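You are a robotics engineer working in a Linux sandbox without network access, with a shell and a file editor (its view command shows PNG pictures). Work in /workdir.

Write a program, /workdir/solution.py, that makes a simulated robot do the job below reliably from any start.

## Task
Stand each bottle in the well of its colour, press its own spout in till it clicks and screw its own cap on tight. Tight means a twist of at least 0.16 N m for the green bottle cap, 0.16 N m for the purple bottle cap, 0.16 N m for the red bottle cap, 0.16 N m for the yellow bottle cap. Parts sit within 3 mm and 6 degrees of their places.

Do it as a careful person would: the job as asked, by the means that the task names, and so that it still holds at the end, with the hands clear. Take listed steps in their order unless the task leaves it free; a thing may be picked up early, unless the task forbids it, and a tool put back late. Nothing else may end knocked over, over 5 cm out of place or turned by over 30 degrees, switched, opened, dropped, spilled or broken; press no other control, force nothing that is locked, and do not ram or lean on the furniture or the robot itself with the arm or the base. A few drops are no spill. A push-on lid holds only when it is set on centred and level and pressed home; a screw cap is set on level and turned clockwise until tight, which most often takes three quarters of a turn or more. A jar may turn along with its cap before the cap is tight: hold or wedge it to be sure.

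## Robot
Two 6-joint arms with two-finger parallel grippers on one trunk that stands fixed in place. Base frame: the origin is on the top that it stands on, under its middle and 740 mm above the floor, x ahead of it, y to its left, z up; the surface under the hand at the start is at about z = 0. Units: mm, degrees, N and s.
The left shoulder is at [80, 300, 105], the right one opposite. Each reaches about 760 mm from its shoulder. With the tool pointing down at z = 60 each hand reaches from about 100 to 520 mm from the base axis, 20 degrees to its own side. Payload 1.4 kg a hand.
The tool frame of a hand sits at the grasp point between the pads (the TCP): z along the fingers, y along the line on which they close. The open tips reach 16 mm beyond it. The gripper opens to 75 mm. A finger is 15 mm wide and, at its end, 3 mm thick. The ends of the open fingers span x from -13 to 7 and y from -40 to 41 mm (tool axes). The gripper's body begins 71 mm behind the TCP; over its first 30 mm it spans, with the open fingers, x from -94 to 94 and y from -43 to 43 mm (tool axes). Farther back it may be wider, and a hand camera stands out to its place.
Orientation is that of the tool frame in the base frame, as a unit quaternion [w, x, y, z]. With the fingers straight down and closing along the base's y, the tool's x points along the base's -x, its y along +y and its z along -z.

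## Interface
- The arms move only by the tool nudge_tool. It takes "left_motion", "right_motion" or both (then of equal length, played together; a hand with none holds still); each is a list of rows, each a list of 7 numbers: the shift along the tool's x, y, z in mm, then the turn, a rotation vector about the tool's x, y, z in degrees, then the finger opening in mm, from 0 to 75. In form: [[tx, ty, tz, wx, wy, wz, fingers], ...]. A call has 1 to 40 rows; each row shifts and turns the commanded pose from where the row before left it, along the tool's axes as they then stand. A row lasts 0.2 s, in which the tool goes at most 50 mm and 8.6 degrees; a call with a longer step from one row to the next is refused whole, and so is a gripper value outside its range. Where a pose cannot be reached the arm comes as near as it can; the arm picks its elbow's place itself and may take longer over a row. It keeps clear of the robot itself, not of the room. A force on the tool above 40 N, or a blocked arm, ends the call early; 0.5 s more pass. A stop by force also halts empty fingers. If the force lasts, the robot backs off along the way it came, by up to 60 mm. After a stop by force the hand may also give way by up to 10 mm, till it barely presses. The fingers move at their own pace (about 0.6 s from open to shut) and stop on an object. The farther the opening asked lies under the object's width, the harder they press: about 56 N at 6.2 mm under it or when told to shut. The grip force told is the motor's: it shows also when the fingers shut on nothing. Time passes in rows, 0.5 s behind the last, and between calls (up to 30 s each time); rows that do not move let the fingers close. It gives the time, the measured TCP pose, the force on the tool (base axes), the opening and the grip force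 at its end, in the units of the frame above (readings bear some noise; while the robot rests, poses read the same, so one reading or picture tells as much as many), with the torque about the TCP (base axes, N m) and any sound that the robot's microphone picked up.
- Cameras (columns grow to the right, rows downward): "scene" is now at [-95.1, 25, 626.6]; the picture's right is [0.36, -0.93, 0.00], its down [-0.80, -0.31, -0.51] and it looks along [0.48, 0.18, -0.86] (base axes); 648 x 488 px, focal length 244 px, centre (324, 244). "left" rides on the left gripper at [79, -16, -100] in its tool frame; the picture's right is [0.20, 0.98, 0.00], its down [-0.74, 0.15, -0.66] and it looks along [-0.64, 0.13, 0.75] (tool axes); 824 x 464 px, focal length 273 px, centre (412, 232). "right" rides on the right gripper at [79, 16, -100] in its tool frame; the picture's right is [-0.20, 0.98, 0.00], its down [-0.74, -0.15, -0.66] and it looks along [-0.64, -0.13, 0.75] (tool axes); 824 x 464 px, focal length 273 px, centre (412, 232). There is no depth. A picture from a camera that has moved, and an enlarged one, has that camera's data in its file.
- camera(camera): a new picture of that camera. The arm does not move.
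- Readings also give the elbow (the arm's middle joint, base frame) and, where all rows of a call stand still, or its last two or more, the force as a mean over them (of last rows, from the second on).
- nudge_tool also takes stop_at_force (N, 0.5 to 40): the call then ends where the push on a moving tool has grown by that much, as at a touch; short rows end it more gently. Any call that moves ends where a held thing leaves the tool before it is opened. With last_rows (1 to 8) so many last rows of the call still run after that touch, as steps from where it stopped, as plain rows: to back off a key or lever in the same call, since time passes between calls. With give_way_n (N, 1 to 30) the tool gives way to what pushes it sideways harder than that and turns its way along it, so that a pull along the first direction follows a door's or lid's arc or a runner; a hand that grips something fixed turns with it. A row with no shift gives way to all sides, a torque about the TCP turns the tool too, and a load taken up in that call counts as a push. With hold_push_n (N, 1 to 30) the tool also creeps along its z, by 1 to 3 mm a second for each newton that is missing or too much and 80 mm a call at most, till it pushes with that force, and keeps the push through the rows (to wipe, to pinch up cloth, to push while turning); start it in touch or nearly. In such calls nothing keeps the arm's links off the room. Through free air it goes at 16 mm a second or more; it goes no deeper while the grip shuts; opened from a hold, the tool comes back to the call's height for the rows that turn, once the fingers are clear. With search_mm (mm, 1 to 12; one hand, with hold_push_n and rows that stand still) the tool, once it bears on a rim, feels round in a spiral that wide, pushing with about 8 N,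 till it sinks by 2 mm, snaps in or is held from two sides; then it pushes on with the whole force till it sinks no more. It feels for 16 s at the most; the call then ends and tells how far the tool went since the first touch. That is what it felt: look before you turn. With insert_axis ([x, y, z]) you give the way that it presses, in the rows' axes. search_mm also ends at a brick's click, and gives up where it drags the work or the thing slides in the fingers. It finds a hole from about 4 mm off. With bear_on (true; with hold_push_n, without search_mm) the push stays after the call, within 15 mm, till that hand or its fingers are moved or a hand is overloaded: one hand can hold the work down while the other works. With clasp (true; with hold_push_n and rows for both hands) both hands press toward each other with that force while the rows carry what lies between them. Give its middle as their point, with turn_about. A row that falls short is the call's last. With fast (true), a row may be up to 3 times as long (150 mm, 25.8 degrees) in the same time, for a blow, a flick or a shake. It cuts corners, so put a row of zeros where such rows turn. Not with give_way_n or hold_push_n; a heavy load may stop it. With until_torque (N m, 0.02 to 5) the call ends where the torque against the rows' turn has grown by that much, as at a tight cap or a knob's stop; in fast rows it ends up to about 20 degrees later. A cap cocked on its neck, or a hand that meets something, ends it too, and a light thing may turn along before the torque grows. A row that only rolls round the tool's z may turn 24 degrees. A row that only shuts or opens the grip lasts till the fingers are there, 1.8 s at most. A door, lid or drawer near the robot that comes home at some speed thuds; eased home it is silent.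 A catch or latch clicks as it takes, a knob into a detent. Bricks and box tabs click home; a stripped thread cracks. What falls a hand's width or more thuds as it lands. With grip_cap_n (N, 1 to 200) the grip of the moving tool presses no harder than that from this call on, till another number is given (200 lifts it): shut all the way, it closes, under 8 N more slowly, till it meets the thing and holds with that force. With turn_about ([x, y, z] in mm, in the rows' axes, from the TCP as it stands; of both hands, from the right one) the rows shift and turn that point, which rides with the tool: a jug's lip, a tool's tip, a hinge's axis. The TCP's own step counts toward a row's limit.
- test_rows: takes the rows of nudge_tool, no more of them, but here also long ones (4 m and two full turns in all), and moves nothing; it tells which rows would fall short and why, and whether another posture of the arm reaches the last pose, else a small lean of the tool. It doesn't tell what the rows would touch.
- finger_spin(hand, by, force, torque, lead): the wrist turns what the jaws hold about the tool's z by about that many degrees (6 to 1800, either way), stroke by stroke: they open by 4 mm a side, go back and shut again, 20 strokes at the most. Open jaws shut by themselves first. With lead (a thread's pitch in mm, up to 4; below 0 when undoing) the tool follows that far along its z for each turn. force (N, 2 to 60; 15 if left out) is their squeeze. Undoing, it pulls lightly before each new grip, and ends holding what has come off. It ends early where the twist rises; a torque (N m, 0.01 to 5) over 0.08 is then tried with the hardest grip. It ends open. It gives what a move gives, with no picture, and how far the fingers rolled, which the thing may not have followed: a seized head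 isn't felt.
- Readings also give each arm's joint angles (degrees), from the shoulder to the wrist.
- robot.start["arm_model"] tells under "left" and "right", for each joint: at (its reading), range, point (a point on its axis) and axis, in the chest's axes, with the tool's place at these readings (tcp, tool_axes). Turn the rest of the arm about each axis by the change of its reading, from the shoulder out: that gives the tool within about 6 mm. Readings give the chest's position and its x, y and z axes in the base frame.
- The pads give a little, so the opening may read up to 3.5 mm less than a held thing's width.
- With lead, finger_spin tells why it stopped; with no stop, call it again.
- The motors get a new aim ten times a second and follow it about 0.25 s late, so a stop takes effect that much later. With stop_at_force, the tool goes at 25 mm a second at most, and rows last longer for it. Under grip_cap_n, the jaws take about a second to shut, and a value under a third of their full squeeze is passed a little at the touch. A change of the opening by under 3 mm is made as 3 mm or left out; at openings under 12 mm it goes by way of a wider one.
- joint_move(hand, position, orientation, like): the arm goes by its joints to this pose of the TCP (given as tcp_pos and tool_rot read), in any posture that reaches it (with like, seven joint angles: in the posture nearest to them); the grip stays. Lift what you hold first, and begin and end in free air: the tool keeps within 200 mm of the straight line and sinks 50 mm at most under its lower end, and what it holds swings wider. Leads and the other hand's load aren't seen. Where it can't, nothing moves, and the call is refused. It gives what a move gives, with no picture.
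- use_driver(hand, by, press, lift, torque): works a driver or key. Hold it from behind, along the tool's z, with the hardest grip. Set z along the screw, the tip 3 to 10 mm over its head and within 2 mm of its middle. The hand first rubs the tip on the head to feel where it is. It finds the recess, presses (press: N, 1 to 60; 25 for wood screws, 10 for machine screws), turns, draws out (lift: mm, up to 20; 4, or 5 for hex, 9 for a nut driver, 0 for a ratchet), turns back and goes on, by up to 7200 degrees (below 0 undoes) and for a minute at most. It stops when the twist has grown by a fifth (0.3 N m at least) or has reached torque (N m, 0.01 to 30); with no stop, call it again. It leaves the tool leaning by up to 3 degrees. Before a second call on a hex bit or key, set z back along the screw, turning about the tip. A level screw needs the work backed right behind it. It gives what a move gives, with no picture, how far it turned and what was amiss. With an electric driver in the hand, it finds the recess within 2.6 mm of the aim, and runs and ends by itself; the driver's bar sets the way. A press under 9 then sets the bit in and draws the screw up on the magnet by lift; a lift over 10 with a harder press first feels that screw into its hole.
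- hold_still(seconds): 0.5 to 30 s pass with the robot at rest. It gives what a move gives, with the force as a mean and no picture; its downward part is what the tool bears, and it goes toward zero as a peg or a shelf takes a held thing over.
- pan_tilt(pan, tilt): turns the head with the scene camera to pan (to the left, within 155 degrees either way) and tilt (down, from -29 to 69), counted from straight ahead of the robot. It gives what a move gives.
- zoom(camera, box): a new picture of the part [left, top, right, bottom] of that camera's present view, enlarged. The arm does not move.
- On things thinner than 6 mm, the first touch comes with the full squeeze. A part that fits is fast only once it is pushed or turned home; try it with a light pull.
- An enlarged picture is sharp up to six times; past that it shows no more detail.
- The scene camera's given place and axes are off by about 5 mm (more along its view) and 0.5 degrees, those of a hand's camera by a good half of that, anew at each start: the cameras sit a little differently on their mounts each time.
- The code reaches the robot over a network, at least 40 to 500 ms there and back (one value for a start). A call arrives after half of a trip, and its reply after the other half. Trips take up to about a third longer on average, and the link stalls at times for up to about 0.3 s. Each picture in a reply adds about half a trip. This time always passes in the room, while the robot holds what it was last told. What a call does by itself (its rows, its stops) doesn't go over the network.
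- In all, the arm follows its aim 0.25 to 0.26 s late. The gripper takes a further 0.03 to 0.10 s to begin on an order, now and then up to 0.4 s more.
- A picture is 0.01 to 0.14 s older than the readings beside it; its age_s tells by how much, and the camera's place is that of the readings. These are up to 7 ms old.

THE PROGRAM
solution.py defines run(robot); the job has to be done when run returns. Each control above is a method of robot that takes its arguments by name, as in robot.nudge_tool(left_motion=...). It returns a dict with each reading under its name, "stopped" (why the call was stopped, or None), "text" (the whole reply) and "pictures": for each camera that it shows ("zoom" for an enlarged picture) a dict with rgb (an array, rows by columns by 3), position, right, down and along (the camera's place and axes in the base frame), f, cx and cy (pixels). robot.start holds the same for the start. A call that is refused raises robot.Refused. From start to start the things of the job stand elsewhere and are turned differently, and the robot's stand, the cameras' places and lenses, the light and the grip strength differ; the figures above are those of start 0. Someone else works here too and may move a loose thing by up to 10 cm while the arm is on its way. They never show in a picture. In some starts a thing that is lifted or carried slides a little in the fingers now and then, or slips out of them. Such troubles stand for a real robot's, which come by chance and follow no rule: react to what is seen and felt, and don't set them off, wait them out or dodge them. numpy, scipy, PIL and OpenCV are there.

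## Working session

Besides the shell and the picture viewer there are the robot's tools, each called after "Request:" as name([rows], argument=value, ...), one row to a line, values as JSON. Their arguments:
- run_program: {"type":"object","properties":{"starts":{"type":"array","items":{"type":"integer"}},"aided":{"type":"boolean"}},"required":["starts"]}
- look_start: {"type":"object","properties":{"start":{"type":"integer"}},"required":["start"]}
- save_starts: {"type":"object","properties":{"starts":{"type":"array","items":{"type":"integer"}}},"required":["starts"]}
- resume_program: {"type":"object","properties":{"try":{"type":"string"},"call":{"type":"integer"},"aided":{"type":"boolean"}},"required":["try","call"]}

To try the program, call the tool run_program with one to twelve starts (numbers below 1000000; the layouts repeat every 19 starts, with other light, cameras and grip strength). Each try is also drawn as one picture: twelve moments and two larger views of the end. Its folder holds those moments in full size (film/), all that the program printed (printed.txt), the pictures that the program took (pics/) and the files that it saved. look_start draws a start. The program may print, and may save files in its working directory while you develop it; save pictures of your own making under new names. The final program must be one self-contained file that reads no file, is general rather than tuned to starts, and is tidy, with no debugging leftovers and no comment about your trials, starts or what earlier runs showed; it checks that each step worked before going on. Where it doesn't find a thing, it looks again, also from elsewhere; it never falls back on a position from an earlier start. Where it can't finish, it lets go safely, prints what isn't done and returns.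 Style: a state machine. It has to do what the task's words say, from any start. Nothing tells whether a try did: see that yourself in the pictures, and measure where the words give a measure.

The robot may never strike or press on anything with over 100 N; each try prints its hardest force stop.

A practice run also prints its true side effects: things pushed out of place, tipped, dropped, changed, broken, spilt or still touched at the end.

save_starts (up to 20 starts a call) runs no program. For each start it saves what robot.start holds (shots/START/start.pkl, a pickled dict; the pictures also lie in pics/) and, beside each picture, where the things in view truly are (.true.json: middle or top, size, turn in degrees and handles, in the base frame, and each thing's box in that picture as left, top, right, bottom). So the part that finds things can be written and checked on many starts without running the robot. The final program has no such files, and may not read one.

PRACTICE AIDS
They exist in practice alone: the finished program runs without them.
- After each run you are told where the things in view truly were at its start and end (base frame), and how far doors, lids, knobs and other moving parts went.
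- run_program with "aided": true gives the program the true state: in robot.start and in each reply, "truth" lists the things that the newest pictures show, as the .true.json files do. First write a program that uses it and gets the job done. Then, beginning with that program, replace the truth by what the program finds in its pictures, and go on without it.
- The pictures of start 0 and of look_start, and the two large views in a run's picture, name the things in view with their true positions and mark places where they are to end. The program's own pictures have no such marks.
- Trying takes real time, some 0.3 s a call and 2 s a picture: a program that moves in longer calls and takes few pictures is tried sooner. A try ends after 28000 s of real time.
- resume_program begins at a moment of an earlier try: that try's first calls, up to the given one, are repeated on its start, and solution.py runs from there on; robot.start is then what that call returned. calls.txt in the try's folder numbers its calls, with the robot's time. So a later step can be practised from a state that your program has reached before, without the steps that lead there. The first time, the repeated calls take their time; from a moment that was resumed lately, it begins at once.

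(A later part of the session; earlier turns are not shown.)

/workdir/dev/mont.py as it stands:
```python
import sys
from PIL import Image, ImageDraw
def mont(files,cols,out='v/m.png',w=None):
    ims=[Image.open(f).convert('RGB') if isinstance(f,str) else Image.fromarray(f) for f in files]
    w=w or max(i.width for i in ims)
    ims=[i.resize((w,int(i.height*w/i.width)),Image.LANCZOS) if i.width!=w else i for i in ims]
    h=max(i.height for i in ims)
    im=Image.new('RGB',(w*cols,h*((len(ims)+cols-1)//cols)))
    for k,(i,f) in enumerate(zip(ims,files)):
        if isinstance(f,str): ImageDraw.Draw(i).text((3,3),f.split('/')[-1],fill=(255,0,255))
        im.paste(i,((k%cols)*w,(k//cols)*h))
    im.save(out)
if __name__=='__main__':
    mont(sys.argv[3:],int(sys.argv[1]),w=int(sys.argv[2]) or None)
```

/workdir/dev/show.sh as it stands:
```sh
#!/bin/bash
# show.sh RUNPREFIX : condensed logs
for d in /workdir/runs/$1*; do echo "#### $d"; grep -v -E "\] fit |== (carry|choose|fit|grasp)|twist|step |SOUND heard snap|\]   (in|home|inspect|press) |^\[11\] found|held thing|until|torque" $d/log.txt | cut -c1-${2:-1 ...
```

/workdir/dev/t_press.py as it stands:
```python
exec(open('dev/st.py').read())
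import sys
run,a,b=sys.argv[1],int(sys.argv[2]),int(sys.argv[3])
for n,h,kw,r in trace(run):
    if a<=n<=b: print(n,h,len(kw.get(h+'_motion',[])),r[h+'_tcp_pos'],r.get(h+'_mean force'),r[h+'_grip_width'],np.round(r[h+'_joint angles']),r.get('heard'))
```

Request:
run_program(starts=[103,111,129,116,121,125,128,114,119,123,131,118])

```text
start 103: the program ran to its end; ended at 1953 s after 1062 calls; force stops 0; side effects: none; picture: runs/037_start103/film.png
truly, at the start (base frame, mm): green bottle middle [275.0, 70.0, 44.0], turned 50.0 degrees; purple bottle middle [210.0, -119.0, 44.0], turned 84.0 degrees; red bottle middle [229.0, 35.0, 44.0], turned -50.0 degrees; yellow bottle middle [134.0, 187.0, 44.0], turned 89.0 degrees; green spout middle [569.0, -79.0, 11.0], turned -116.0 degrees; green bottle cap middle [312.0, -345.0, 16.0], turned 36.0 degrees; purple spout middle [597.0, -147.0, 11.0], turned 26.0 degrees; purple bottle cap middle [380.0, -447.0, 16.0], turned 19.0 degrees; red spout middle [656.0, -533.0, 11.0], turned -163.0 degrees; red bottle cap middle [755.0, -323.0, 16.0], turned -155.0 degrees; yellow spout middle [447.0, 26.0, 11.0], turned -84.0 degrees; yellow bottle cap middle [544.0, -283.0, 16.0], turned -18.0 degrees; spout board middle [543.0, -390.0, 8.0], turned -45.0 degrees; bottle leaflet middle [617.0, 132.0, 133.0], turned -45.0 degrees
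truly, at the end (base frame, mm): green bottle middle [304.0, -38.0, 52.0], turned 42.0 degrees; purple bottle middle [355.0, -89.0, 52.0], turned 132.0 degrees; red bottle middle [406.0, -140.0, 52.0], turned -48.0 degrees; yellow bottle middle [457.0, -191.0, 52.0], turned 42.0 degrees; green bottle cap middle [304.0, -38.0, 101.0], turned -154.0 degrees; purple bottle cap middle [355.0, -89.0, 101.0], turned -90.0 degrees; red spout middle [406.0, -140.0, 102.0], turned 68.0 degrees; red bottle cap middle [406.0, -140.0, 101.0], turned 172.0 degrees; yellow bottle cap middle [457.0, -191.0, 101.0], turned -104.0 degrees; spout board middle [543.0, -390.0, 8.0], turned -45.0 degrees
All bottles stand in their wells, with spouts in and caps tight.
calls 1062 done gb pb rb yb gc pc rc yc gs ps rs ys

start 111: the program ran to its end; ended at 1638 s after 937 calls; force stops 0; side effects: none; picture: runs/037_start111/film.png
truly, at the start (base frame, mm): green bottle middle [179.0, 579.0, 44.0], turned -129.0 degrees; purple bottle middle [386.0, 621.0, 44.0], turned -41.0 degrees; red bottle middle [353.0, 286.0, 44.0], turned -140.0 degrees; yellow bottle middle [366.0, 554.0, 44.0], turned 98.0 degrees; green spout middle [285.0, 249.0, 24.0], turned 9.0 degrees; green bottle cap middle [393.0, 381.0, 16.0], turned 56.0 degrees; purple spout middle [338.0, 3.0, 11.0], turned 39.0 degrees; purple bottle cap middle [303.0, 95.0, 16.0], turned 101.0 degrees; red bottle cap middle [462.0, -87.0, 16.0], turned -138.0 degrees; yellow spout middle [359.0, 218.0, 11.0], turned 150.0 degrees; yellow bottle cap middle [66.0, 121.0, 16.0], turned -3.0 degrees; bottle leaflet middle [570.0, 274.0, 133.0], turned -85.0 degrees; spout board middle [208.0,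 40.0, 8.0], turned -90.0 degrees
truly, at the end (base frame, mm): green bottle middle [288.0, 458.0, 52.0], turned 177.0 degrees; purple bottle middle [288.0, 386.0, 52.0], turned -91.0 degrees; red bottle middle [288.0, 314.0, 52.0], turned 177.0 degrees; yellow bottle middle [288.0, 242.0, 52.0], turned 87.0 degrees; green bottle cap middle [288.0, 458.0, 101.0], turned 149.0 degrees; purple bottle cap middle [288.0, 386.0, 101.0], turned 148.0 degrees; red bottle cap middle [288.0, 314.0, 101.0], turned -105.0 degrees; yellow bottle cap middle [288.0, 242.0, 101.0], turned -150.0 degrees
press: the red spout did not click
All bottles stand in their wells, with spouts in and caps tight.
calls 937 done gb pb rb yb gc pc rc yc gs ps rs ys

start 129: the program ran to its end; ended at 1930 s after 946 calls; force stops 0; side effects: none; picture: runs/037_start129/film.png
truly, at the start (base frame, mm): green bottle middle [610.0, 255.0, 44.0], turned -156.0 degrees; purple bottle middle [475.0, 280.0, 44.0], turned 72.0 degrees; red bottle middle [526.0, 134.0, 44.0], turned 27.0 degrees; yellow bottle middle [725.0, 111.0, 44.0], turned 156.0 degrees; green spout middle [218.0, -48.0, 11.0], turned -88.0 degrees; green bottle cap middle [-5.0, -182.0, 16.0], turned 26.0 degrees; purple spout middle [218.0, -203.0, 11.0], turned -162.0 degrees; purple bottle cap middle [234.0, -117.0, 16.0], turned -110.0 degrees; red spout middle [307.0, 199.0, 11.0], turned 147.0 degrees; red bottle cap middle [409.0, -57.0, 16.0], turned 49.0 degrees; yellow spout middle [393.0, 191.0, 11.0], turned 69.0 degrees; yellow bottle cap middle [458.0, 8.0, 16.0], turned -17.0 degrees; bottle leaflet middle [600.0, -149.0, 133.0], turned -137.0 degrees; spout board middle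 [105.0, -48.0, 8.0], turned -135.0 degrees
truly, at the end (base frame, mm): green bottle middle [457.0, 191.0, 52.0], turned 132.0 degrees; purple bottle middle [406.0, 140.0, 52.0], turned 42.0 degrees; red bottle middle [355.0, 89.0, 52.0], turned 42.0 degrees; yellow bottle middle [304.0, 38.0, 52.0], turned 132.0 degrees; green bottle cap middle [457.0, 191.0, 101.0], turned 137.0 degrees; purple bottle cap middle [406.0, 140.0, 101.0], turned -152.0 degrees; red bottle cap middle [355.0, 89.0, 101.0], turned 162.0 degrees; yellow bottle cap middle [304.0, 38.0, 101.0], turned -168.0 degrees
All bottles stand in their wells, with spouts in and caps tight.
calls 946 done gb pb rb yb gc pc rc yc gs ps rs ys

start 116: the program ran to its end; ended at 1589 s after 864 calls; force stops 0; side effects: none; picture: runs/037_start116/film.png
truly, at the start (base frame, mm): green bottle middle [202.0, -108.0, 44.0], turned 128.0 degrees; purple bottle middle [169.0, 34.0, 44.0], turned -168.0 degrees; red bottle middle [410.0, -373.0, 44.0], turned -10.0 degrees; yellow bottle middle [241.0, -323.0, 44.0], turned 63.0 degrees; green spout middle [552.0, -340.0, 11.0], turned 57.0 degrees; green bottle cap middle [397.0, -148.0, 16.0], turned 56.0 degrees; purple spout middle [687.0, -335.0, 11.0], turned 21.0 degrees; purple bottle cap middle [472.0, -174.0, 16.0], turned 59.0 degrees; red spout middle [736.0, -425.0, 11.0], turned 11.0 degrees; red bottle cap middle [679.0, -492.0, 16.0], turned -88.0 degrees; yellow spout middle [465.0, -589.0, 11.0], turned -44.0 degrees; yellow bottle cap middle [734.0, -569.0, 16.0], turned 146.0 degrees; spout board middle [543.0, -532.0, 8.0], turned -45.0 degrees; bottle leaflet middle [584.0, -19.0, 133.0], turned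 -39.0 degrees
truly, at the end (base frame, mm): green bottle middle [304.0, -180.0, 52.0], turned 132.0 degrees; purple bottle middle [355.0, -231.0, 52.0], turned 132.0 degrees; red bottle middle [406.0, -281.0, 52.0], turned 43.0 degrees; yellow bottle middle [457.0, -332.0, 52.0], turned 43.0 degrees; green bottle cap middle [304.0, -180.0, 101.0], turned 147.0 degrees; purple spout middle [355.0, -231.0, 102.0], turned 133.0 degrees; purple bottle cap middle [355.0, -231.0, 101.0], turned -120.0 degrees; red spout middle [406.0, -281.0, 102.0], turned 77.0 degrees; red bottle cap middle [406.0, -281.0, 101.0], turned -106.0 degrees; yellow spout middle [457.0, -332.0, 102.0], turned -122.0 degrees; yellow bottle cap middle [457.0, -332.0, 101.0], turned 174.0 degrees; spout board middle [543.0, -532.0, 8.0], turned -45.0 degrees
All bottles stand in their wells, with spouts in and caps tight.
calls 864 done gb pb rb yb gc pc rc yc gs ps rs ys

start 121: the program ran to its end; ended at 2487 s after 1114 calls; force stops 0; side effects: none; picture: runs/037_start121/film.png
truly, at the start (base frame, mm): green bottle middle [587.0, 325.0, 44.0], turned 69.0 degrees; purple bottle middle [360.0, 241.0, 44.0], turned -123.0 degrees; red bottle middle [641.0, 183.0, 44.0], turned 118.0 degrees; yellow bottle middle [777.0, 362.0, 44.0], turned 159.0 degrees; green spout middle [286.0, 146.0, 11.0], turned 137.0 degrees; green bottle cap middle [337.0, -7.0, 16.0], turned -116.0 degrees; purple spout middle [268.0, 16.0, 11.0], turned -76.0 degrees; purple bottle cap middle [412.0, 32.0, 16.0], turned 137.0 degrees; red spout middle [318.0, -97.0, 11.0], turned 178.0 degrees; red bottle cap middle [296.0, 315.0, 16.0], turned -169.0 degrees; yellow spout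 middle [446.0, 348.0, 11.0], turned -18.0 degrees; yellow bottle cap middle [138.0, 108.0, 16.0], turned -62.0 degrees; spout board middle [175.0, 23.0, 8.0], turned -135.0 degrees; bottle leaflet middle [702.0, -13.0, 133.0], turned -140.0 degrees
truly, at the end (base frame, mm): green bottle middle [528.0, 262.0, 52.0], turned 42.0 degrees; purple bottle middle [477.0, 210.0, 52.0], turned -135.0 degrees; red bottle middle [425.0, 160.0, 52.0], turned 45.0 degrees; yellow bottle middle [375.0, 109.0, 52.0], turned 133.0 degrees; green bottle cap middle [528.0, 262.0, 101.0], turned 164.0 degrees; purple spout middle [477.0, 210.0, 102.0], turned -90.0 degrees; purple bottle cap middle [572.0, 415.0, 22.0], turned -176.0 degrees; red spout middle [425.0, 160.0, 104.0], turned -122.0 degrees; red bottle cap middle [296.0, 315.0, 16.0], turned -169.0 degrees; yellow bottle cap middle [375.0, 109.0, 101.0], turned -129.0 degrees
fit: the red spout is not at its place
choose: no way to take the red spout
choose: no way to take the red spout
Not done: purple cap, red cap, red spout
calls 1114 done gb pb rb yb gc yc gs ps ys

start 125: the program ran to its end; ended at 2110 s after 1009 calls; force stops 0; side effects: none; picture: runs/037_start125/film.png
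truly, at the start (base frame, mm): green bottle middle [710.0, 383.0, 44.0], turned -13.0 degrees; purple bottle middle [787.0, 237.0, 44.0], turned 112.0 degrees; red bottle middle [439.0, 294.0, 44.0], turned 54.0 degrees; yellow bottle middle [567.0, 173.0, 44.0], turned -116.0 degrees; green spout middle [83.0, -103.0, 11.0], turned 153.0 degrees; green bottle cap middle [344.0, 279.0, 16.0], turned 159.0 degrees; purple spout middle [304.0, -54.0, 11.0], turned 166.0 degrees; purple bottle cap middle [523.0, 117.0, 16.0], turned -137.0 degrees; red spout middle [396.0, 27.0, 11.0], turned 171.0 degrees; red bottle cap middle [201.0, -141.0, 16.0], turned -146.0 degrees; yellow spout middle [300.0, 186.0, 11.0], turned 77.0 degrees; yellow bottle cap middle [429.0, -25.0, 16.0], turned 26.0 degrees; bottle leaflet middle [587.0, -61.0, 133.0], turned -134.0 degrees; spout board middle [175.0, 23.0, 8.0], turned -135.0 degrees
truly, at the end (base frame, mm): green bottle middle [528.0, 262.0, 52.0], turned -48.0 degrees; purple bottle middle [477.0, 211.0, 52.0], turned 42.0 degrees; red bottle middle [426.0, 160.0, 52.0], turned 42.0 degrees; yellow bottle middle [375.0, 109.0, 52.0], turned -138.0 degrees; green bottle cap middle [528.0, 262.0, 101.0], turned 162.0 degrees; purple bottle cap middle [477.0, 211.0, 101.0], turned 158.0 degrees; red bottle cap middle [426.0, 160.0, 101.0], turned -123.0 degrees; yellow bottle cap middle [375.0, 109.0, 101.0], turned 148.0 degrees
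fit: the purple bottle does not go in
All bottles stand in their wells, with spouts in and caps tight.
calls 1009 done gb pb rb yb gc pc rc yc gs ps rs ys

start 128: the program ran to its end; ended at 1932 s after 1000 calls; force stops 0; side effects: none; picture: runs/037_start128/film.png
truly, at the start (base frame, mm): green bottle middle [28.0, 108.0, 44.0], turned -8.0 degrees; purple bottle middle [300.0, -156.0, 44.0], turned 180.0 degrees; red bottle middle [183.0, -34.0, 44.0], turned -176.0 degrees; yellow bottle middle [347.0, 31.0, 44.0], turned 109.0 degrees; green spout middle [545.0, -86.0, 11.0], turned -33.0 degrees; green bottle cap middle [766.0, -284.0, 16.0], turned -115.0 degrees; purple spout middle [474.0, -527.0, 11.0], turned -83.0 degrees; purple bottle cap middle [167.0, -132.0, 16.0], turned -45.0 degrees; red spout middle [468.0, -426.0, 11.0], turned 47.0 degrees; red bottle cap middle [707.0, -139.0, 16.0], turned -86.0 degrees; yellow spout middle [558.0, -277.0, 11.0], turned -144.0 degrees; yellow bottle cap middle [672.0, -365.0, 16.0], turned 128.0 degrees; spout board middle [543.0, -390.0, 8.0], turned -45.0 degrees; bottle leaflet middle [604.0, 138.0, 133.0], turned -43.0 degrees
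truly, at the end (base frame, mm): green bottle middle [304.0, -38.0, 52.0], turned -138.0 degrees; purple bottle middle [355.0, -89.0, 52.0], turned -138.0 degrees; red bottle middle [406.0, -140.0, 52.0], turned 132.0 degrees; yellow bottle middle [457.0, -191.0, 52.0], turned 132.0 degrees; green bottle cap middle [304.0, -38.0, 101.0], turned 161.0 degrees; purple bottle cap middle [355.0, -89.0, 101.0], turned -107.0 degrees; red bottle cap middle [406.0, -140.0, 101.0], turned -98.0 degrees; yellow spout middle [457.0, -191.0, 102.0], turned -136.0 degrees; yellow bottle cap middle [457.0, -191.0, 101.0], turned 136.0 degrees; spout board middle [543.0, -390.0, 8.0], turned -45.0 degrees
fit: the right hand is not where it should be
All bottles stand in their wells, with spouts in and caps tight.
calls 1000 done gb pb rb yb gc pc rc yc gs ps rs ys

start 114: the program ran to its end; ended at 1879 s after 945 calls; force stops 0; side effects: none; picture: runs/037_start114/film.png
truly, at the start (base frame, mm): green bottle middle [603.0, 465.0, 44.0], turned 75.0 degrees; purple bottle middle [599.0, 290.0, 44.0], turned -133.0 degrees; red bottle middle [306.0, 174.0, 44.0], turned 180.0 degrees; yellow bottle middle [714.0, 129.0, 44.0], turned -63.0 degrees; green spout middle [423.0, 56.0, 11.0], turned -80.0 degrees; green bottle cap middle [482.0, 36.0, 16.0], turned 28.0 degrees; purple spout middle [455.0, 103.0, 11.0], turned 150.0 degrees; purple bottle cap middle [585.0, 119.0, 16.0], turned -50.0 degrees; red spout middle [364.0, 3.0, 11.0], turned -162.0 degrees; red bottle cap middle [239.0, 224.0, 16.0], turned 122.0 degrees; yellow spout middle [262.0, -6.0, 11.0], turned 135.0 degrees; yellow bottle cap middle [204.0, -147.0, 16.0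], turned -46.0 degrees; bottle leaflet middle [557.0, -139.0, 133.0], turned -129.0 degrees; spout board middle [140.0, -13.0, 8.0], turned -135.0 degrees
truly, at the end (base frame, mm): green bottle middle [492.0, 226.0, 52.0], turned 43.0 degrees; purple bottle middle [441.0, 175.0, 52.0], turned -137.0 degrees; red bottle middle [390.0, 124.0, 52.0], turned 132.0 degrees; yellow bottle middle [339.0, 74.0, 52.0], turned -47.0 degrees; green bottle cap middle [492.0, 226.0, 101.0], turned 150.0 degrees; purple bottle cap middle [441.0, 175.0, 101.0], turned -163.0 degrees; red bottle cap middle [390.0, 124.0, 101.0], turned 118.0 degrees; yellow bottle cap middle [339.0, 74.0, 101.0], turned -119.0 degrees
All bottles stand in their wells, with spouts in and caps tight.
calls 945 done gb pb rb yb gc pc rc yc gs ps rs ys

start 119: the program ran to its end; ended at 2008 s after 879 calls; force stops 0; side effects: none; picture: runs/037_start119/film.png
truly, at the start (base frame, mm): green bottle middle [452.0, 63.0, 44.0], turned -134.0 degrees; purple bottle middle [286.0, 209.0, 44.0], turned -109.0 degrees; red bottle middle [496.0, 171.0, 44.0], turned 20.0 degrees; yellow bottle middle [423.0, 273.0, 44.0], turned 84.0 degrees; green spout middle [10.0, 89.0, 11.0], turned -82.0 degrees; green bottle cap middle [223.0, 138.0, 16.0], turned -180.0 degrees; purple spout middle [284.0, -332.0, 11.0], turned 55.0 degrees; purple bottle cap middle [473.0, -40.0, 16.0], turned 62.0 degrees; red spout middle [186.0, 84.0, 11.0], turned 60.0 degrees; red bottle cap middle [346.0, -65.0, 16.0], turned 161.0 degrees; yellow spout middle [432.0, -114.0, 11.0], turned -156.0 degrees; yellow bottle cap middle [280.0, -205.0, 16.0], turned -52.0 degrees; bottle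 leaflet middle [541.0, -208.0, 133.0], turned -138.0 degrees; spout board middle [34.0, -119.0, 8.0], turned -135.0 degrees
truly, at the end (base frame, mm): green bottle middle [386.0, 120.0, 52.0], turned -138.0 degrees; purple bottle middle [335.0, 69.0, 52.0], turned -138.0 degrees; red bottle middle [284.0, 19.0, 52.0], turned -47.0 degrees; yellow bottle middle [233.0, -33.0, 52.0], turned 43.0 degrees; green bottle cap middle [386.0, 120.0, 101.0], turned 138.0 degrees; purple spout middle [335.0, 69.0, 102.0], turned -107.0 degrees; purple bottle cap middle [335.0, 69.0, 101.0], turned 163.0 degrees; red bottle cap middle [284.0, 19.0, 101.0], turned -136.0 degrees; yellow bottle cap middle [233.0, -33.0, 101.0], turned -167.0 degrees; spout board middle [34.0, -119.0, 8.0], turned -135.0 degrees
All bottles stand in their wells, with spouts in and caps tight.
calls 879 done gb pb rb yb gc pc rc yc gs ps rs ys

start 123: the program ran to its end; ended at 1804 s after 964 calls; force stops 0; side effects: none; picture: runs/037_start123/film.png
truly, at the start (base frame, mm): green bottle middle [562.0, 421.0, 44.0], turned 115.0 degrees; purple bottle middle [764.0, 355.0, 44.0], turned -175.0 degrees; red bottle middle [678.0, 427.0, 44.0], turned 42.0 degrees; yellow bottle middle [630.0, 496.0, 44.0], turned 109.0 degrees; green spout middle [436.0, -165.0, 11.0], turned 36.0 degrees; green bottle cap middle [267.0, -57.0, 16.0], turned 112.0 degrees; purple spout middle [146.0, 125.0, 11.0], turned -179.0 degrees; purple bottle cap middle [479.0, 333.0, 16.0], turned -163.0 degrees; red spout middle [329.0, 222.0, 11.0], turned 156.0 degrees; red bottle cap middle [240.0, -112.0, 16.0], turned -44.0 degrees; yellow spout middle [476.0, 117.0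, 11.0], turned -32.0 degrees; yellow bottle cap middle [403.0, -25.0, 16.0], turned -63.0 degrees; spout board middle [175.0, 23.0, 8.0], turned -135.0 degrees; bottle leaflet middle [725.0, 18.0, 133.0], turned -127.0 degrees
truly, at the end (base frame, mm): green bottle middle [528.0, 262.0, 52.0], turned 43.0 degrees; purple bottle middle [477.0, 211.0, 52.0], turned 133.0 degrees; red bottle middle [426.0, 160.0, 52.0], turned -47.0 degrees; yellow bottle middle [375.0, 109.0, 52.0], turned 43.0 degrees; green bottle cap middle [528.0, 262.0, 101.0], turned 162.0 degrees; purple bottle cap middle [477.0, 211.0, 101.0], turned 149.0 degrees; red bottle cap middle [426.0, 160.0, 101.0], turned -136.0 degrees; yellow bottle cap middle [375.0, 109.0, 101.0], turned -136.0 degrees
All bottles stand in their wells, with spouts in and caps tight.
calls 964 done gb pb rb yb gc pc rc yc gs ps rs ys

start 131: the program ran to its end; ended at 1609 s after 843 calls; force stops 0; side effects: none; picture: runs/037_start131/film.png
truly, at the start (base frame, mm): green bottle middle [605.0, 400.0, 44.0], turned -162.0 degrees; purple bottle middle [330.0, 209.0, 44.0], turned 27.0 degrees; red bottle middle [433.0, 344.0, 44.0], turned -28.0 degrees; yellow bottle middle [313.0, 279.0, 44.0], turned 64.0 degrees; green spout middle [404.0, -107.0, 11.0], turned -69.0 degrees; green bottle cap middle [367.0, -156.0, 16.0], turned -123.0 degrees; purple spout middle [328.0, -106.0, 11.0], turned -29.0 degrees; purple bottle cap middle [260.0, -77.0, 16.0], turned 73.0 degrees; red spout middle [183.0, -148.0, 11.0], turned -94.0 degrees; red bottle cap middle [242.0, 228.0, 16.0], turned 69.0 degrees; yellow spout middle [545.0, 31.0, 11.0], turned -73.0 degrees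; yellow bottle cap middle [438.0, 5.0, 16.0], turned 120.0 degrees; bottle leaflet middle [676.0, -45.0, 133.0], turned -139.0 degrees; spout board middle [140.0, -13.0, 8.0], turned -135.0 degrees
truly, at the end (base frame, mm): green bottle middle [492.0, 226.0, 52.0], turned 132.0 degrees; purple bottle middle [441.0, 175.0, 52.0], turned 42.0 degrees; red bottle middle [390.0, 124.0, 52.0], turned -48.0 degrees; yellow bottle middle [339.0, 74.0, 52.0], turned 42.0 degrees; green bottle cap middle [492.0, 226.0, 101.0], turned 175.0 degrees; purple bottle cap middle [441.0, 175.0, 101.0], turned 148.0 degrees; red bottle cap middle [390.0, 124.0, 101.0], turned 149.0 degrees; yellow bottle cap middle [339.0, 74.0, 101.0], turned -140.0 degrees
All bottles stand in their wells, with spouts in and caps tight.
calls 843 done gb pb rb yb gc pc rc yc gs ps rs ys

start 118: the program ran to its end; ended at 1898 s after 987 calls; force stops 0; side effects: none; picture: runs/037_start118/film.png
truly, at the start (base frame, mm): green bottle middle [294.0, 461.0, 44.0], turned 31.0 degrees; purple bottle middle [659.0, 442.0, 44.0], turned -116.0 degrees; red bottle middle [363.0, 351.0, 44.0], turned 180.0 degrees; green spout middle [297.0, 141.0, 11.0], turned -116.0 degrees; green bottle cap middle [560.0, 96.0, 16.0], turned 51.0 degrees; purple spout middle [324.0, -50.0, 11.0], turned -56.0 degrees; purple bottle cap middle [264.0, 241.0, 16.0], turned 139.0 degrees; red spout middle [492.0, 9.0, 11.0], turned -106.0 degrees; red bottle cap middle [359.0, 249.0, 16.0], turned 14.0 degrees; yellow spout middle [509.0, 365.0, 11.0], turned -144.0 degrees; yellow bottle cap middle [237.0, -170.0, 16.0], turned -142.0 degrees; spout board middle [175.0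, 23.0, 8.0], turned -135.0 degrees; bottle leaflet middle [675.0, -52.0, 133.0], turned -141.0 degrees
truly, at the end (base frame, mm): green bottle middle [528.0, 262.0, 52.0], turned -48.0 degrees; purple bottle middle [477.0, 211.0, 52.0], turned -138.0 degrees; red bottle middle [426.0, 160.0, 52.0], turned 132.0 degrees; yellow bottle middle [375.0, 109.0, 52.0], turned 42.0 degrees; green bottle cap middle [528.0, 262.0, 101.0], turned 133.0 degrees; purple bottle cap middle [477.0, 211.0, 101.0], turned 133.0 degrees; red bottle cap middle [426.0, 160.0, 101.0], turned 110.0 degrees; yellow bottle cap middle [375.0, 109.0, 101.0], turned -137.0 degrees
All bottles stand in their wells, with spouts in and caps tight.
calls 987 done gb pb rb yb gc pc rc yc gs ps rs ys
```

```bash
cd /workdir; cp -r src dev/src_037; dev/show.sh 037_start121 170 | awk -F'[][]' '$2>250' | head -90
```

```text
[270]   wiggled [-1.   0.  -0.1] [-1.1, -1.2, 1.0]
[275] fit: the red spout is not at its place
[275] == recover t=0 cpu=33
[281] found red spout [518.2 193.8  10.3] tilt 90 ev 0.00
[281] == approach purple spout right  cost 5.6 w20.4 o34.4 pitch 80 t=0 cpu=34
[312]   wiggled [-0.7 -0.9 -0.2] [-0.1, -0.4, 0.4]
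[317] == press t=0 cpu=35
[339] == approach yellow spout left  cost 7.5 w20.4 o34.4 pitch 60 t=0 cpu=36
[376] == press t=0 cpu=38
[379] changed red spout [518.2 193.8  10.3] [541.  180.   10.3] dot 0.0 ev 0.00
[394] changed red spout [541.  180.   10.3] [481.8 181.1  47.5] dot 0.0 ev 0.00
[394] == approach red spout right  cost 6.0 w20.4 o34.4 pitch 30 t=0 cpu=40
[401] found red spout [517.6 193.2  10.3] tilt 90 ev 0.00
[401] == approach green spout left stage cost 8.8 w20.4 o34.4 pitch 70 t=0 cpu=44
[425] == lay_down t=887 cpu=48
[436] == approach green spout left  cost 4.4 w20.4 o34.4 pitch 80 t=0 cpu=49
[466] == press t=0 cpu=50
[486] choose: no way to take the red spout
[486] == recover t=0 cpu=54
[487] found red spout [518.2 193.8  10.3] tilt 90 ev 0.00
[487] choose: no way to take the red spout
[487] == recover t=0 cpu=56
[488] found red spout [481.7 181.1  47.5] tilt 0 ev 0.00
[488] == approach red spout right  cost 6.9 w20.4 o27.4 pitch 30 t=0 cpu=57
[493] found red spout [481.9 181.3  47.5] tilt 0 ev 0.00
[493] == approach red spout right  cost 8.0 w20.4 o36.4 pitch 30 t=0 cpu=59
[499] found red spout [481.7 181.1  47.5] tilt 0 ev 0.00
[499] == approach red spout right  cost 7.2 w20.4 o27.4 pitch 30 t=0 cpu=61
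[504] found red spout [481.9 181.3  47.5] tilt 0 ev 0.00
[504] == approach red spout right  cost 6.5 w20.4 o27.4 pitch 30 t=0 cpu=63
[510] found red spout [487.4 183.3  41.8] tilt 90 ev 0.00
[510] == approach red spout left stage cost 16.5 w32 o46.0 pitch 75 t=0 cpu=68
[515] found red spout [481.9 181.3  47.5] tilt 0 ev 0.00
[515] == approach red spout right  cost 6.7 w20.4 o34.4 pitch 30 t=0 cpu=69
[520] found red spout [481.7 181.1  47.5] tilt 0 ev 0.00
[520] == approach green cap left  cost 5.2 w32 o46.0 pitch 90 t=0 cpu=72
[558] == screw t=0 cpu=74
[624] == approach yellow cap right  cost 6.0 w32 o46.0 pitch 90 t=0 cpu=76
[657]   wiggled [-0.8 -1.1 17.2] [0.2, 0.3, -0.2]
[659]   wiggled [-0.9 -1.6  0.3] [-0.5, 0.4, -1.0]
[664] == screw t=0 cpu=78
[721] == approach purple cap left stage cost 6.2 w32 o46.0 pitch 80 t=0 cpu=86
[741] == lay_down t=1736 cpu=93
[752] == approach purple cap left stage cost 5.3 w32 o46.0 pitch 70 t=0 cpu=99
[770] == lay_down t=1794 cpu=104
[784] == approach purple cap left stage cost 5.1 w32 o46.0 pitch 60 t=0 cpu=110
[806] == lay_down t=1864 cpu=115
[818] == approach purple cap left stage cost 5.1 w32 o46.0 pitch 60 t=0 cpu=124
[837] == lay_down t=1929 cpu=128
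[849] == approach purple cap left stage cost 5.2 w32 o46.0 pitch 70 t=0 cpu=135
[868] == lay_down t=1991 cpu=139
[881] == approach purple cap left stage cost 5.2 w32 o46.0 pitch 70 t=0 cpu=144
[901] == lay_down t=2055 cpu=149
[913] == approach purple cap left stage cost 5.0 w32 o46.0 pitch 60 t=0 cpu=154
[934] == lay_down t=2119 cpu=160
[947] == approach purple cap left stage cost 5.1 w32 o46.0 pitch 60 t=0 cpu=166
[968] == lay_down t=2186 cpu=171
[981] == approach purple cap left stage cost 5.1 w32 o46.0 pitch 60 t=0 cpu=179
[1001] == lay_down t=2254 cpu=185
[1013] == approach purple cap left stage cost 5.1 w32 o46.0 pitch 70 t=0 cpu=193
[1036] == lay_down t=2326 cpu=198
[1048] == approach purple cap left stage cost 5.0 w32 o46.0 pitch 60 t=0 cpu=207
[1066] == lay_down t=2388 cpu=212
[1079] == approach purple cap left stage cost 5.0 w32 o46.0 pitch 60 t=0 cpu=220
[1100] == lay_down t=2462 cpu=226
[1114] == report t=2487 cpu=226
[1114] Not done: purple cap, red cap, red spout
```

```bash
cd /workdir && awk -F'[][]' '$2>=235 && $2<=281' runs/037_start121/log.txt | cut -c1-200; ls runs/037_start121 | grep -E "d02[5-8]"; python dev/t_press.py 037_start121 262 280 | cut -c1-140
```

```text
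[236] fit [-0.7 -0.2  0.2  0.1 -0.1  0. ] [0.4 0.5 0.3] rack:0.24 green bottle:0.44 purple bottle:0.30 red bottle:0.42 yellow bottle:0.72
[236] fit [0. 0. 0. 0. 0. 0.] [0. 0. 0.] yellow bottle:0.77
[236]   inspect yellow bottle 0.52 0.0 0.77 -0.2
[236] == choose t=0 cpu=30
[238] fit [-0.1  0.5  3.  -0.1  0.1 -0. ] [0.8 0.8 0.8] rack:0.39 board:0.67 green bottle:0.37 purple bottle:0.40 red bottle:0.35 yellow bottle:0.45 green cap:0.96 purple cap:0.91 red cap:0.91 yellow 
[238] == approach red spout right  cost 4.3 w20.4 o34.4 pitch 80 t=0 cpu=31
[240] fit [ 1.1  1.7 -0.4  0.2 -0.3 -0. ] [0.5 0.6 0.5] rack:0.61 yellow bottle:0.36 green cap:0.90 purple cap:0.79 purple spout:0.88 red spout:0.97
[243] fit [-0. -0. -0.  0. -0.  0.] [0.7 0.8 0.6] green cap:0.95 red spout:0.98
[243] == grasp red spout right  cost 4.3 w20.4 o34.4 pitch 80 t=0 cpu=32
[257] fit [ 0. -0. -0.  0. -0.  0.] [0. 0. 0.] red spout:0.58[-0.2  0.2  0.1]
[257] fit [ 0. -0. -0.  0. -0.  0.] [0. 0. 0.] red spout:0.57[-0.2  0.3 -0. ]
[257] fit [ 0. -0.  0.  0.  0.  0.] [0. 0. 0.] red spout:0.59[-7.   0.3 -1.4]
[257] fit [-0. -0. -0.  0. -0.  0.] [0. 0. 0.] red spout:0.57[6.6 0.2 1.3]
[257] == carry t=0 cpu=32
[258] == fit t=543 cpu=32
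[262] fit [-0.4 -0.3  1.5 -0.1  0.  -0.2] [0.4 0.4 0.4] rack:0.36 yellow bottle:1.01
[263] fit [ 0. -0. -0.  0.  0.  0.] [0. 0. 0.] red spout:0.11[-0.1  0.   0.1]
[263] fit [ 0. -0. -0.  0.  0.  0.] [0. 0. 0.] red spout:0.12[-0.4  0.   0.5]
[263] fit [ 0.  0.  0. -0.  0. -0.] [0. 0. 0.] red spout:0.01[-0.8 -0.  -0.9]
[263] fit [ 0. -0.  0.  0.  0.  0.] [0. 0. 0.] red spout:0.04[-1.9  0.  -1.2]
[263] fit [-0.  0. -0. -0. -0. -0.] [0. 0. 0.] red spout:0.03[ 2.  -0.   0.8]
[263] fit [-0. -0. -0.  0. -0.  0.] [0. 0. 0.] red spout:0.11[2.  0.1 1.8]
[263] fit [0. 0. 0. 0. 0. 0.] [0. 0. 0.] red spout:0.00[0. 0. 0.]
[263] fit [-0.  0. -0. -0. -0. -0.] [0. 0. 0.] red spout:0.09[ 3.3 -0.1  2.3]
[263] fit [ 0.  0.  0. -0.  0. -0.] [0. 0. 0.] red spout:0.08[-2.3 -0.1 -1.6]
[263] fit [-0.  0. -0. -0. -0. -0.] [0. 0. 0.] red spout:0.04[ 3.6 -0.   1.8]
[263] fit [-0.  0. -0. -0. -0. -0.] [0. 0. 0.] red spout:0.07[ 1.5 -0.  -0.5]
[263] fit [ 0. -0.  0.  0.  0.  0.] [0. 0. 0.] red spout:0.09[-3.3  0.  -1.3]
[263] fit [-0.  0. -0. -0. -0. -0.] [0. 0. 0.] red spout:0.07[ 1.1 -0.   0.6]
[263] fit [ 0. -0. -0.  0.  0.  0.] [0. 0. 0.] red spout:0.12[-0.4  0.   0.5]
[263] fit [ 0.  0.  0. -0.  0. -0.] [0. 0. 0.] red spout:0.01[-0.8 -0.  -0.9]
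[263] fit [ 0. -0.  0.  0.  0.  0.] [0. 0. 0.] red spout:0.04[-1.9  0.  -1.2]
[263] fit [-0.  0.  0. -0.  0. -0.] [0. 0. 0.] red spout:0.09[ 0.1 -0.  -0.2]
[263] fit [ 0.  0.  0. -0.  0.  0.] [0. 0. 0.] red spout:0.09[-3.5 -0.  -3.4]
[263] fit [-0. -0. -0.  0. -0. -0.] [0. 0. 0.] red spout:0.08[3.2 0.  2.9]
[263] fit [ 0.  0.  0. -0.  0. -0.] [0. 0. 0.] red spout:0.11[-0.1 -0.  -0.3]
[263] fit [ 0.  0.  0. -0.  0. -0.] [0. 0. 0.] red spout:0.12[-1.9 -0.  -1.9]
[263] fit [-0. -0. -0.  0. -0. -0.] [0. 0. 0.] red spout:0.09[1.4 0.  1.2]
[263] fit [ 0.  0.  0. -0.  0. -0.] [0. 0. 0.] red spout:0.21[-0.4 -0.  -0.5]
[263] fit [ 0. -0.  0.  0.  0.  0.] [0. 0. 0.] red spout:0.25[-0.3  0.  -0.1]
[263] fit [ 0.  0.  0. -0.  0. -0.] [0. 0. 0.] red spout:0.10[-0.2 -0.1 -0.5]
[263] fit [-0. -0. -0.  0. -0.  0.] [0. 0. 0.] red spout:0.12[0.8 0.1 1. ]
[263] fit [ 0.  0.  0. -0.  0. -0.] [0. 0. 0.] red spout:0.07[-3.4 -0.  -3.1]
[263] fit [ 0. -0.  0.  0.  0.  0.] [0. 0. 0.] red spout:0.03[-0.5  0.  -0.2]
[263] fit [-0. -0. -0.  0. -0.  0.] [0. 0. 0.] red spout:0.12[0.5 0.1 0.2]
[263] fit [ 0.  0.  0. -0.  0. -0.] [0. 0. 0.] red spout:0.09[-3.7 -0.  -3.5]
[263] fit [ 0. -0.  0.  0.  0.  0.] [0. 0. 0.] red spout:0.04[-1.7  0.  -0.9]
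[263] fit [ 0. -0. -0.  0.  0.  0.] [0. 0. 0.] red spout:0.11[-2.3  0.1  1.3]
[263] fit [-0.  0. -0. -0. -0. -0.] [0. 0. 0.] red spout:0.03[ 0.8 -0.   0.3]
[263] fit [-0.  0. -0. -0. -0. -0.] [0. 0. 0.] red spout:0.06[ 3.4 -0.   1.7]
[263] fit [ 0. -0.  0.  0.  0.  0.] [0. 0. 0.] red spout:0.12[-3. -0. -0.]
[263] fit [-0.  0. -0. -0. -0. -0.] [0. 0. 0.] red spout:0.04[ 0.8 -0.   0.4]
[263] fit [-0.  0. -0. -0. -0. -0.] [0. 0. 0.] red spout:0.09[ 2.2 -0.   1.1]
[266] fit [-0.1 -0.3  0.9 -0.   0.  -0. ] [0.4 0.4 0.4] rack:0.30 yellow bottle:0.87
[269]   in 0 0.1253498807446647 [1.4 1.2 6.6] [-0.2, 0.3, 2.3]
[270]   wiggled [-1.   0.  -0.1] [-1.1, -1.2, 1.0]
[271]   home [-0.   0.8 -0.2] [-0.5, -0.4, 0.1]
[275] fit [-0.7  0.1 -0.4  0.   0.1  0.1] [0.5 0.5 0.3] rack:0.45 yellow bottle:0.65
[275] fit [ 0. -0.  0.  0.  0. -0.] [0. 0. 0.] red spout:0.21
[275]   inspect red spout 0.14 0.67 0.21 1.5
[275] fit: the red spout is not at its place
[275] == recover t=0 cpu=33
[278] fit [-0.1  0.1 -0.   0.   0.   0. ] [0.7 0.6 0.7] green bottle:0.21 purple bottle:0.38
[278] == choose t=0 cpu=33
[281] fit [-0.3 -0.1  2.7 -0.   0.1 -0. ] [0.8 0.9 0.8] rack:0.41 board:0.66 green bottle:0.37 purple bottle:0.42 red bottle:0.35 yellow bottle:0.45 green cap:0.96 purple cap:0.93 red cap:0.89 yellow 
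[281] found red spout [518.2 193.8  10.3] tilt 90 ev 0.00
[281] == approach purple spout right  cost 5.6 w20.4 o34.4 pitch 80 t=0 cpu=34
d0257_fit.jpg
d0262_fit.jpg
d0263_fit.jpg
d0266_fit.jpg
d0275_fit.jpg
d0278_fit.jpg
d0281_fit.jpg
d0284_fit.jpg
d0287_fit.jpg
264 right 2 [418.9, 160.9, 135.0] None 19.4 [ 50.  26.   0. 109. -38.  82.  -0.] None
265 right 2 [418.9, 160.0, 134.2] None 19.4 [ 50.  26.   0. 109. -39.  82.  -0.] None
267 right 2 [418.9, 160.0, 134.1] None 19.4 [ 50.  26.   0. 109. -39.  82.  -0.] None
268 right 2 [418.6, 159.5, 132.9] None 19.4 [ 50.  26.   0. 110. -39.  82.  -0.] None
269 right 5 [419.7, 161.2, 127.6] None 19.4 [ 50.  28.   0. 110. -42.  82.  -0.] None
270 right 31 [417.4, 160.3, 120.8] None 19.4 [ 50.  28.   0. 111. -42.  82.  -1.] None
271 right 2 [418.3, 161.0, 120.8] None 19.4 [ 50.  28.   0. 111. -44.  82.  -1.] None
272 right 2 [418.5, 160.9, 121.2] None 19.4 [ 50.  28.   0. 111. -44.  82.  -1.] None
273 right 3 [418.5, 160.8, 121.3] [0.42, 0.23, -0.1] 34.5 [ 50.  28.   0. 111. -44.  82.  -1.] None
274 right 6 [418.2, 159.6, 150.9] None 34.5 [ 50.  25.   0. 108. -37.  82.  -1.] None
276 right 3 [418.2, 160.3, 151.5] [0.04, -0.16, -1.09] 42.6 [ 50.  25.   0. 108. -36.  82.  -1.] None
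277 right 6 [418.9, 160.4, 186.9] None 42.6 [ 50.  21.   0. 104. -29.  82.  -1.] None
279 right 40 [194.9, -467.1, 206.0] None 42.6 [-52. -19.   0. 101.  76.  88.   0.] None
280 right 4 [158.1, -459.3, 205.0] [-0.04, -0.35, 0.53] 42.6 [-58. -20.   0. 102.  82.  90.  -0.] None
```

```bash
cd /workdir && python dev/mont.py 2 800 runs/037_start121/d0257_fit.jpg runs/037_start121/d0263_fit.jpg runs/037_start121/d0275_fit.jpg runs/037_start121/d0281_fit.jpg
```

```text
(no output)
```

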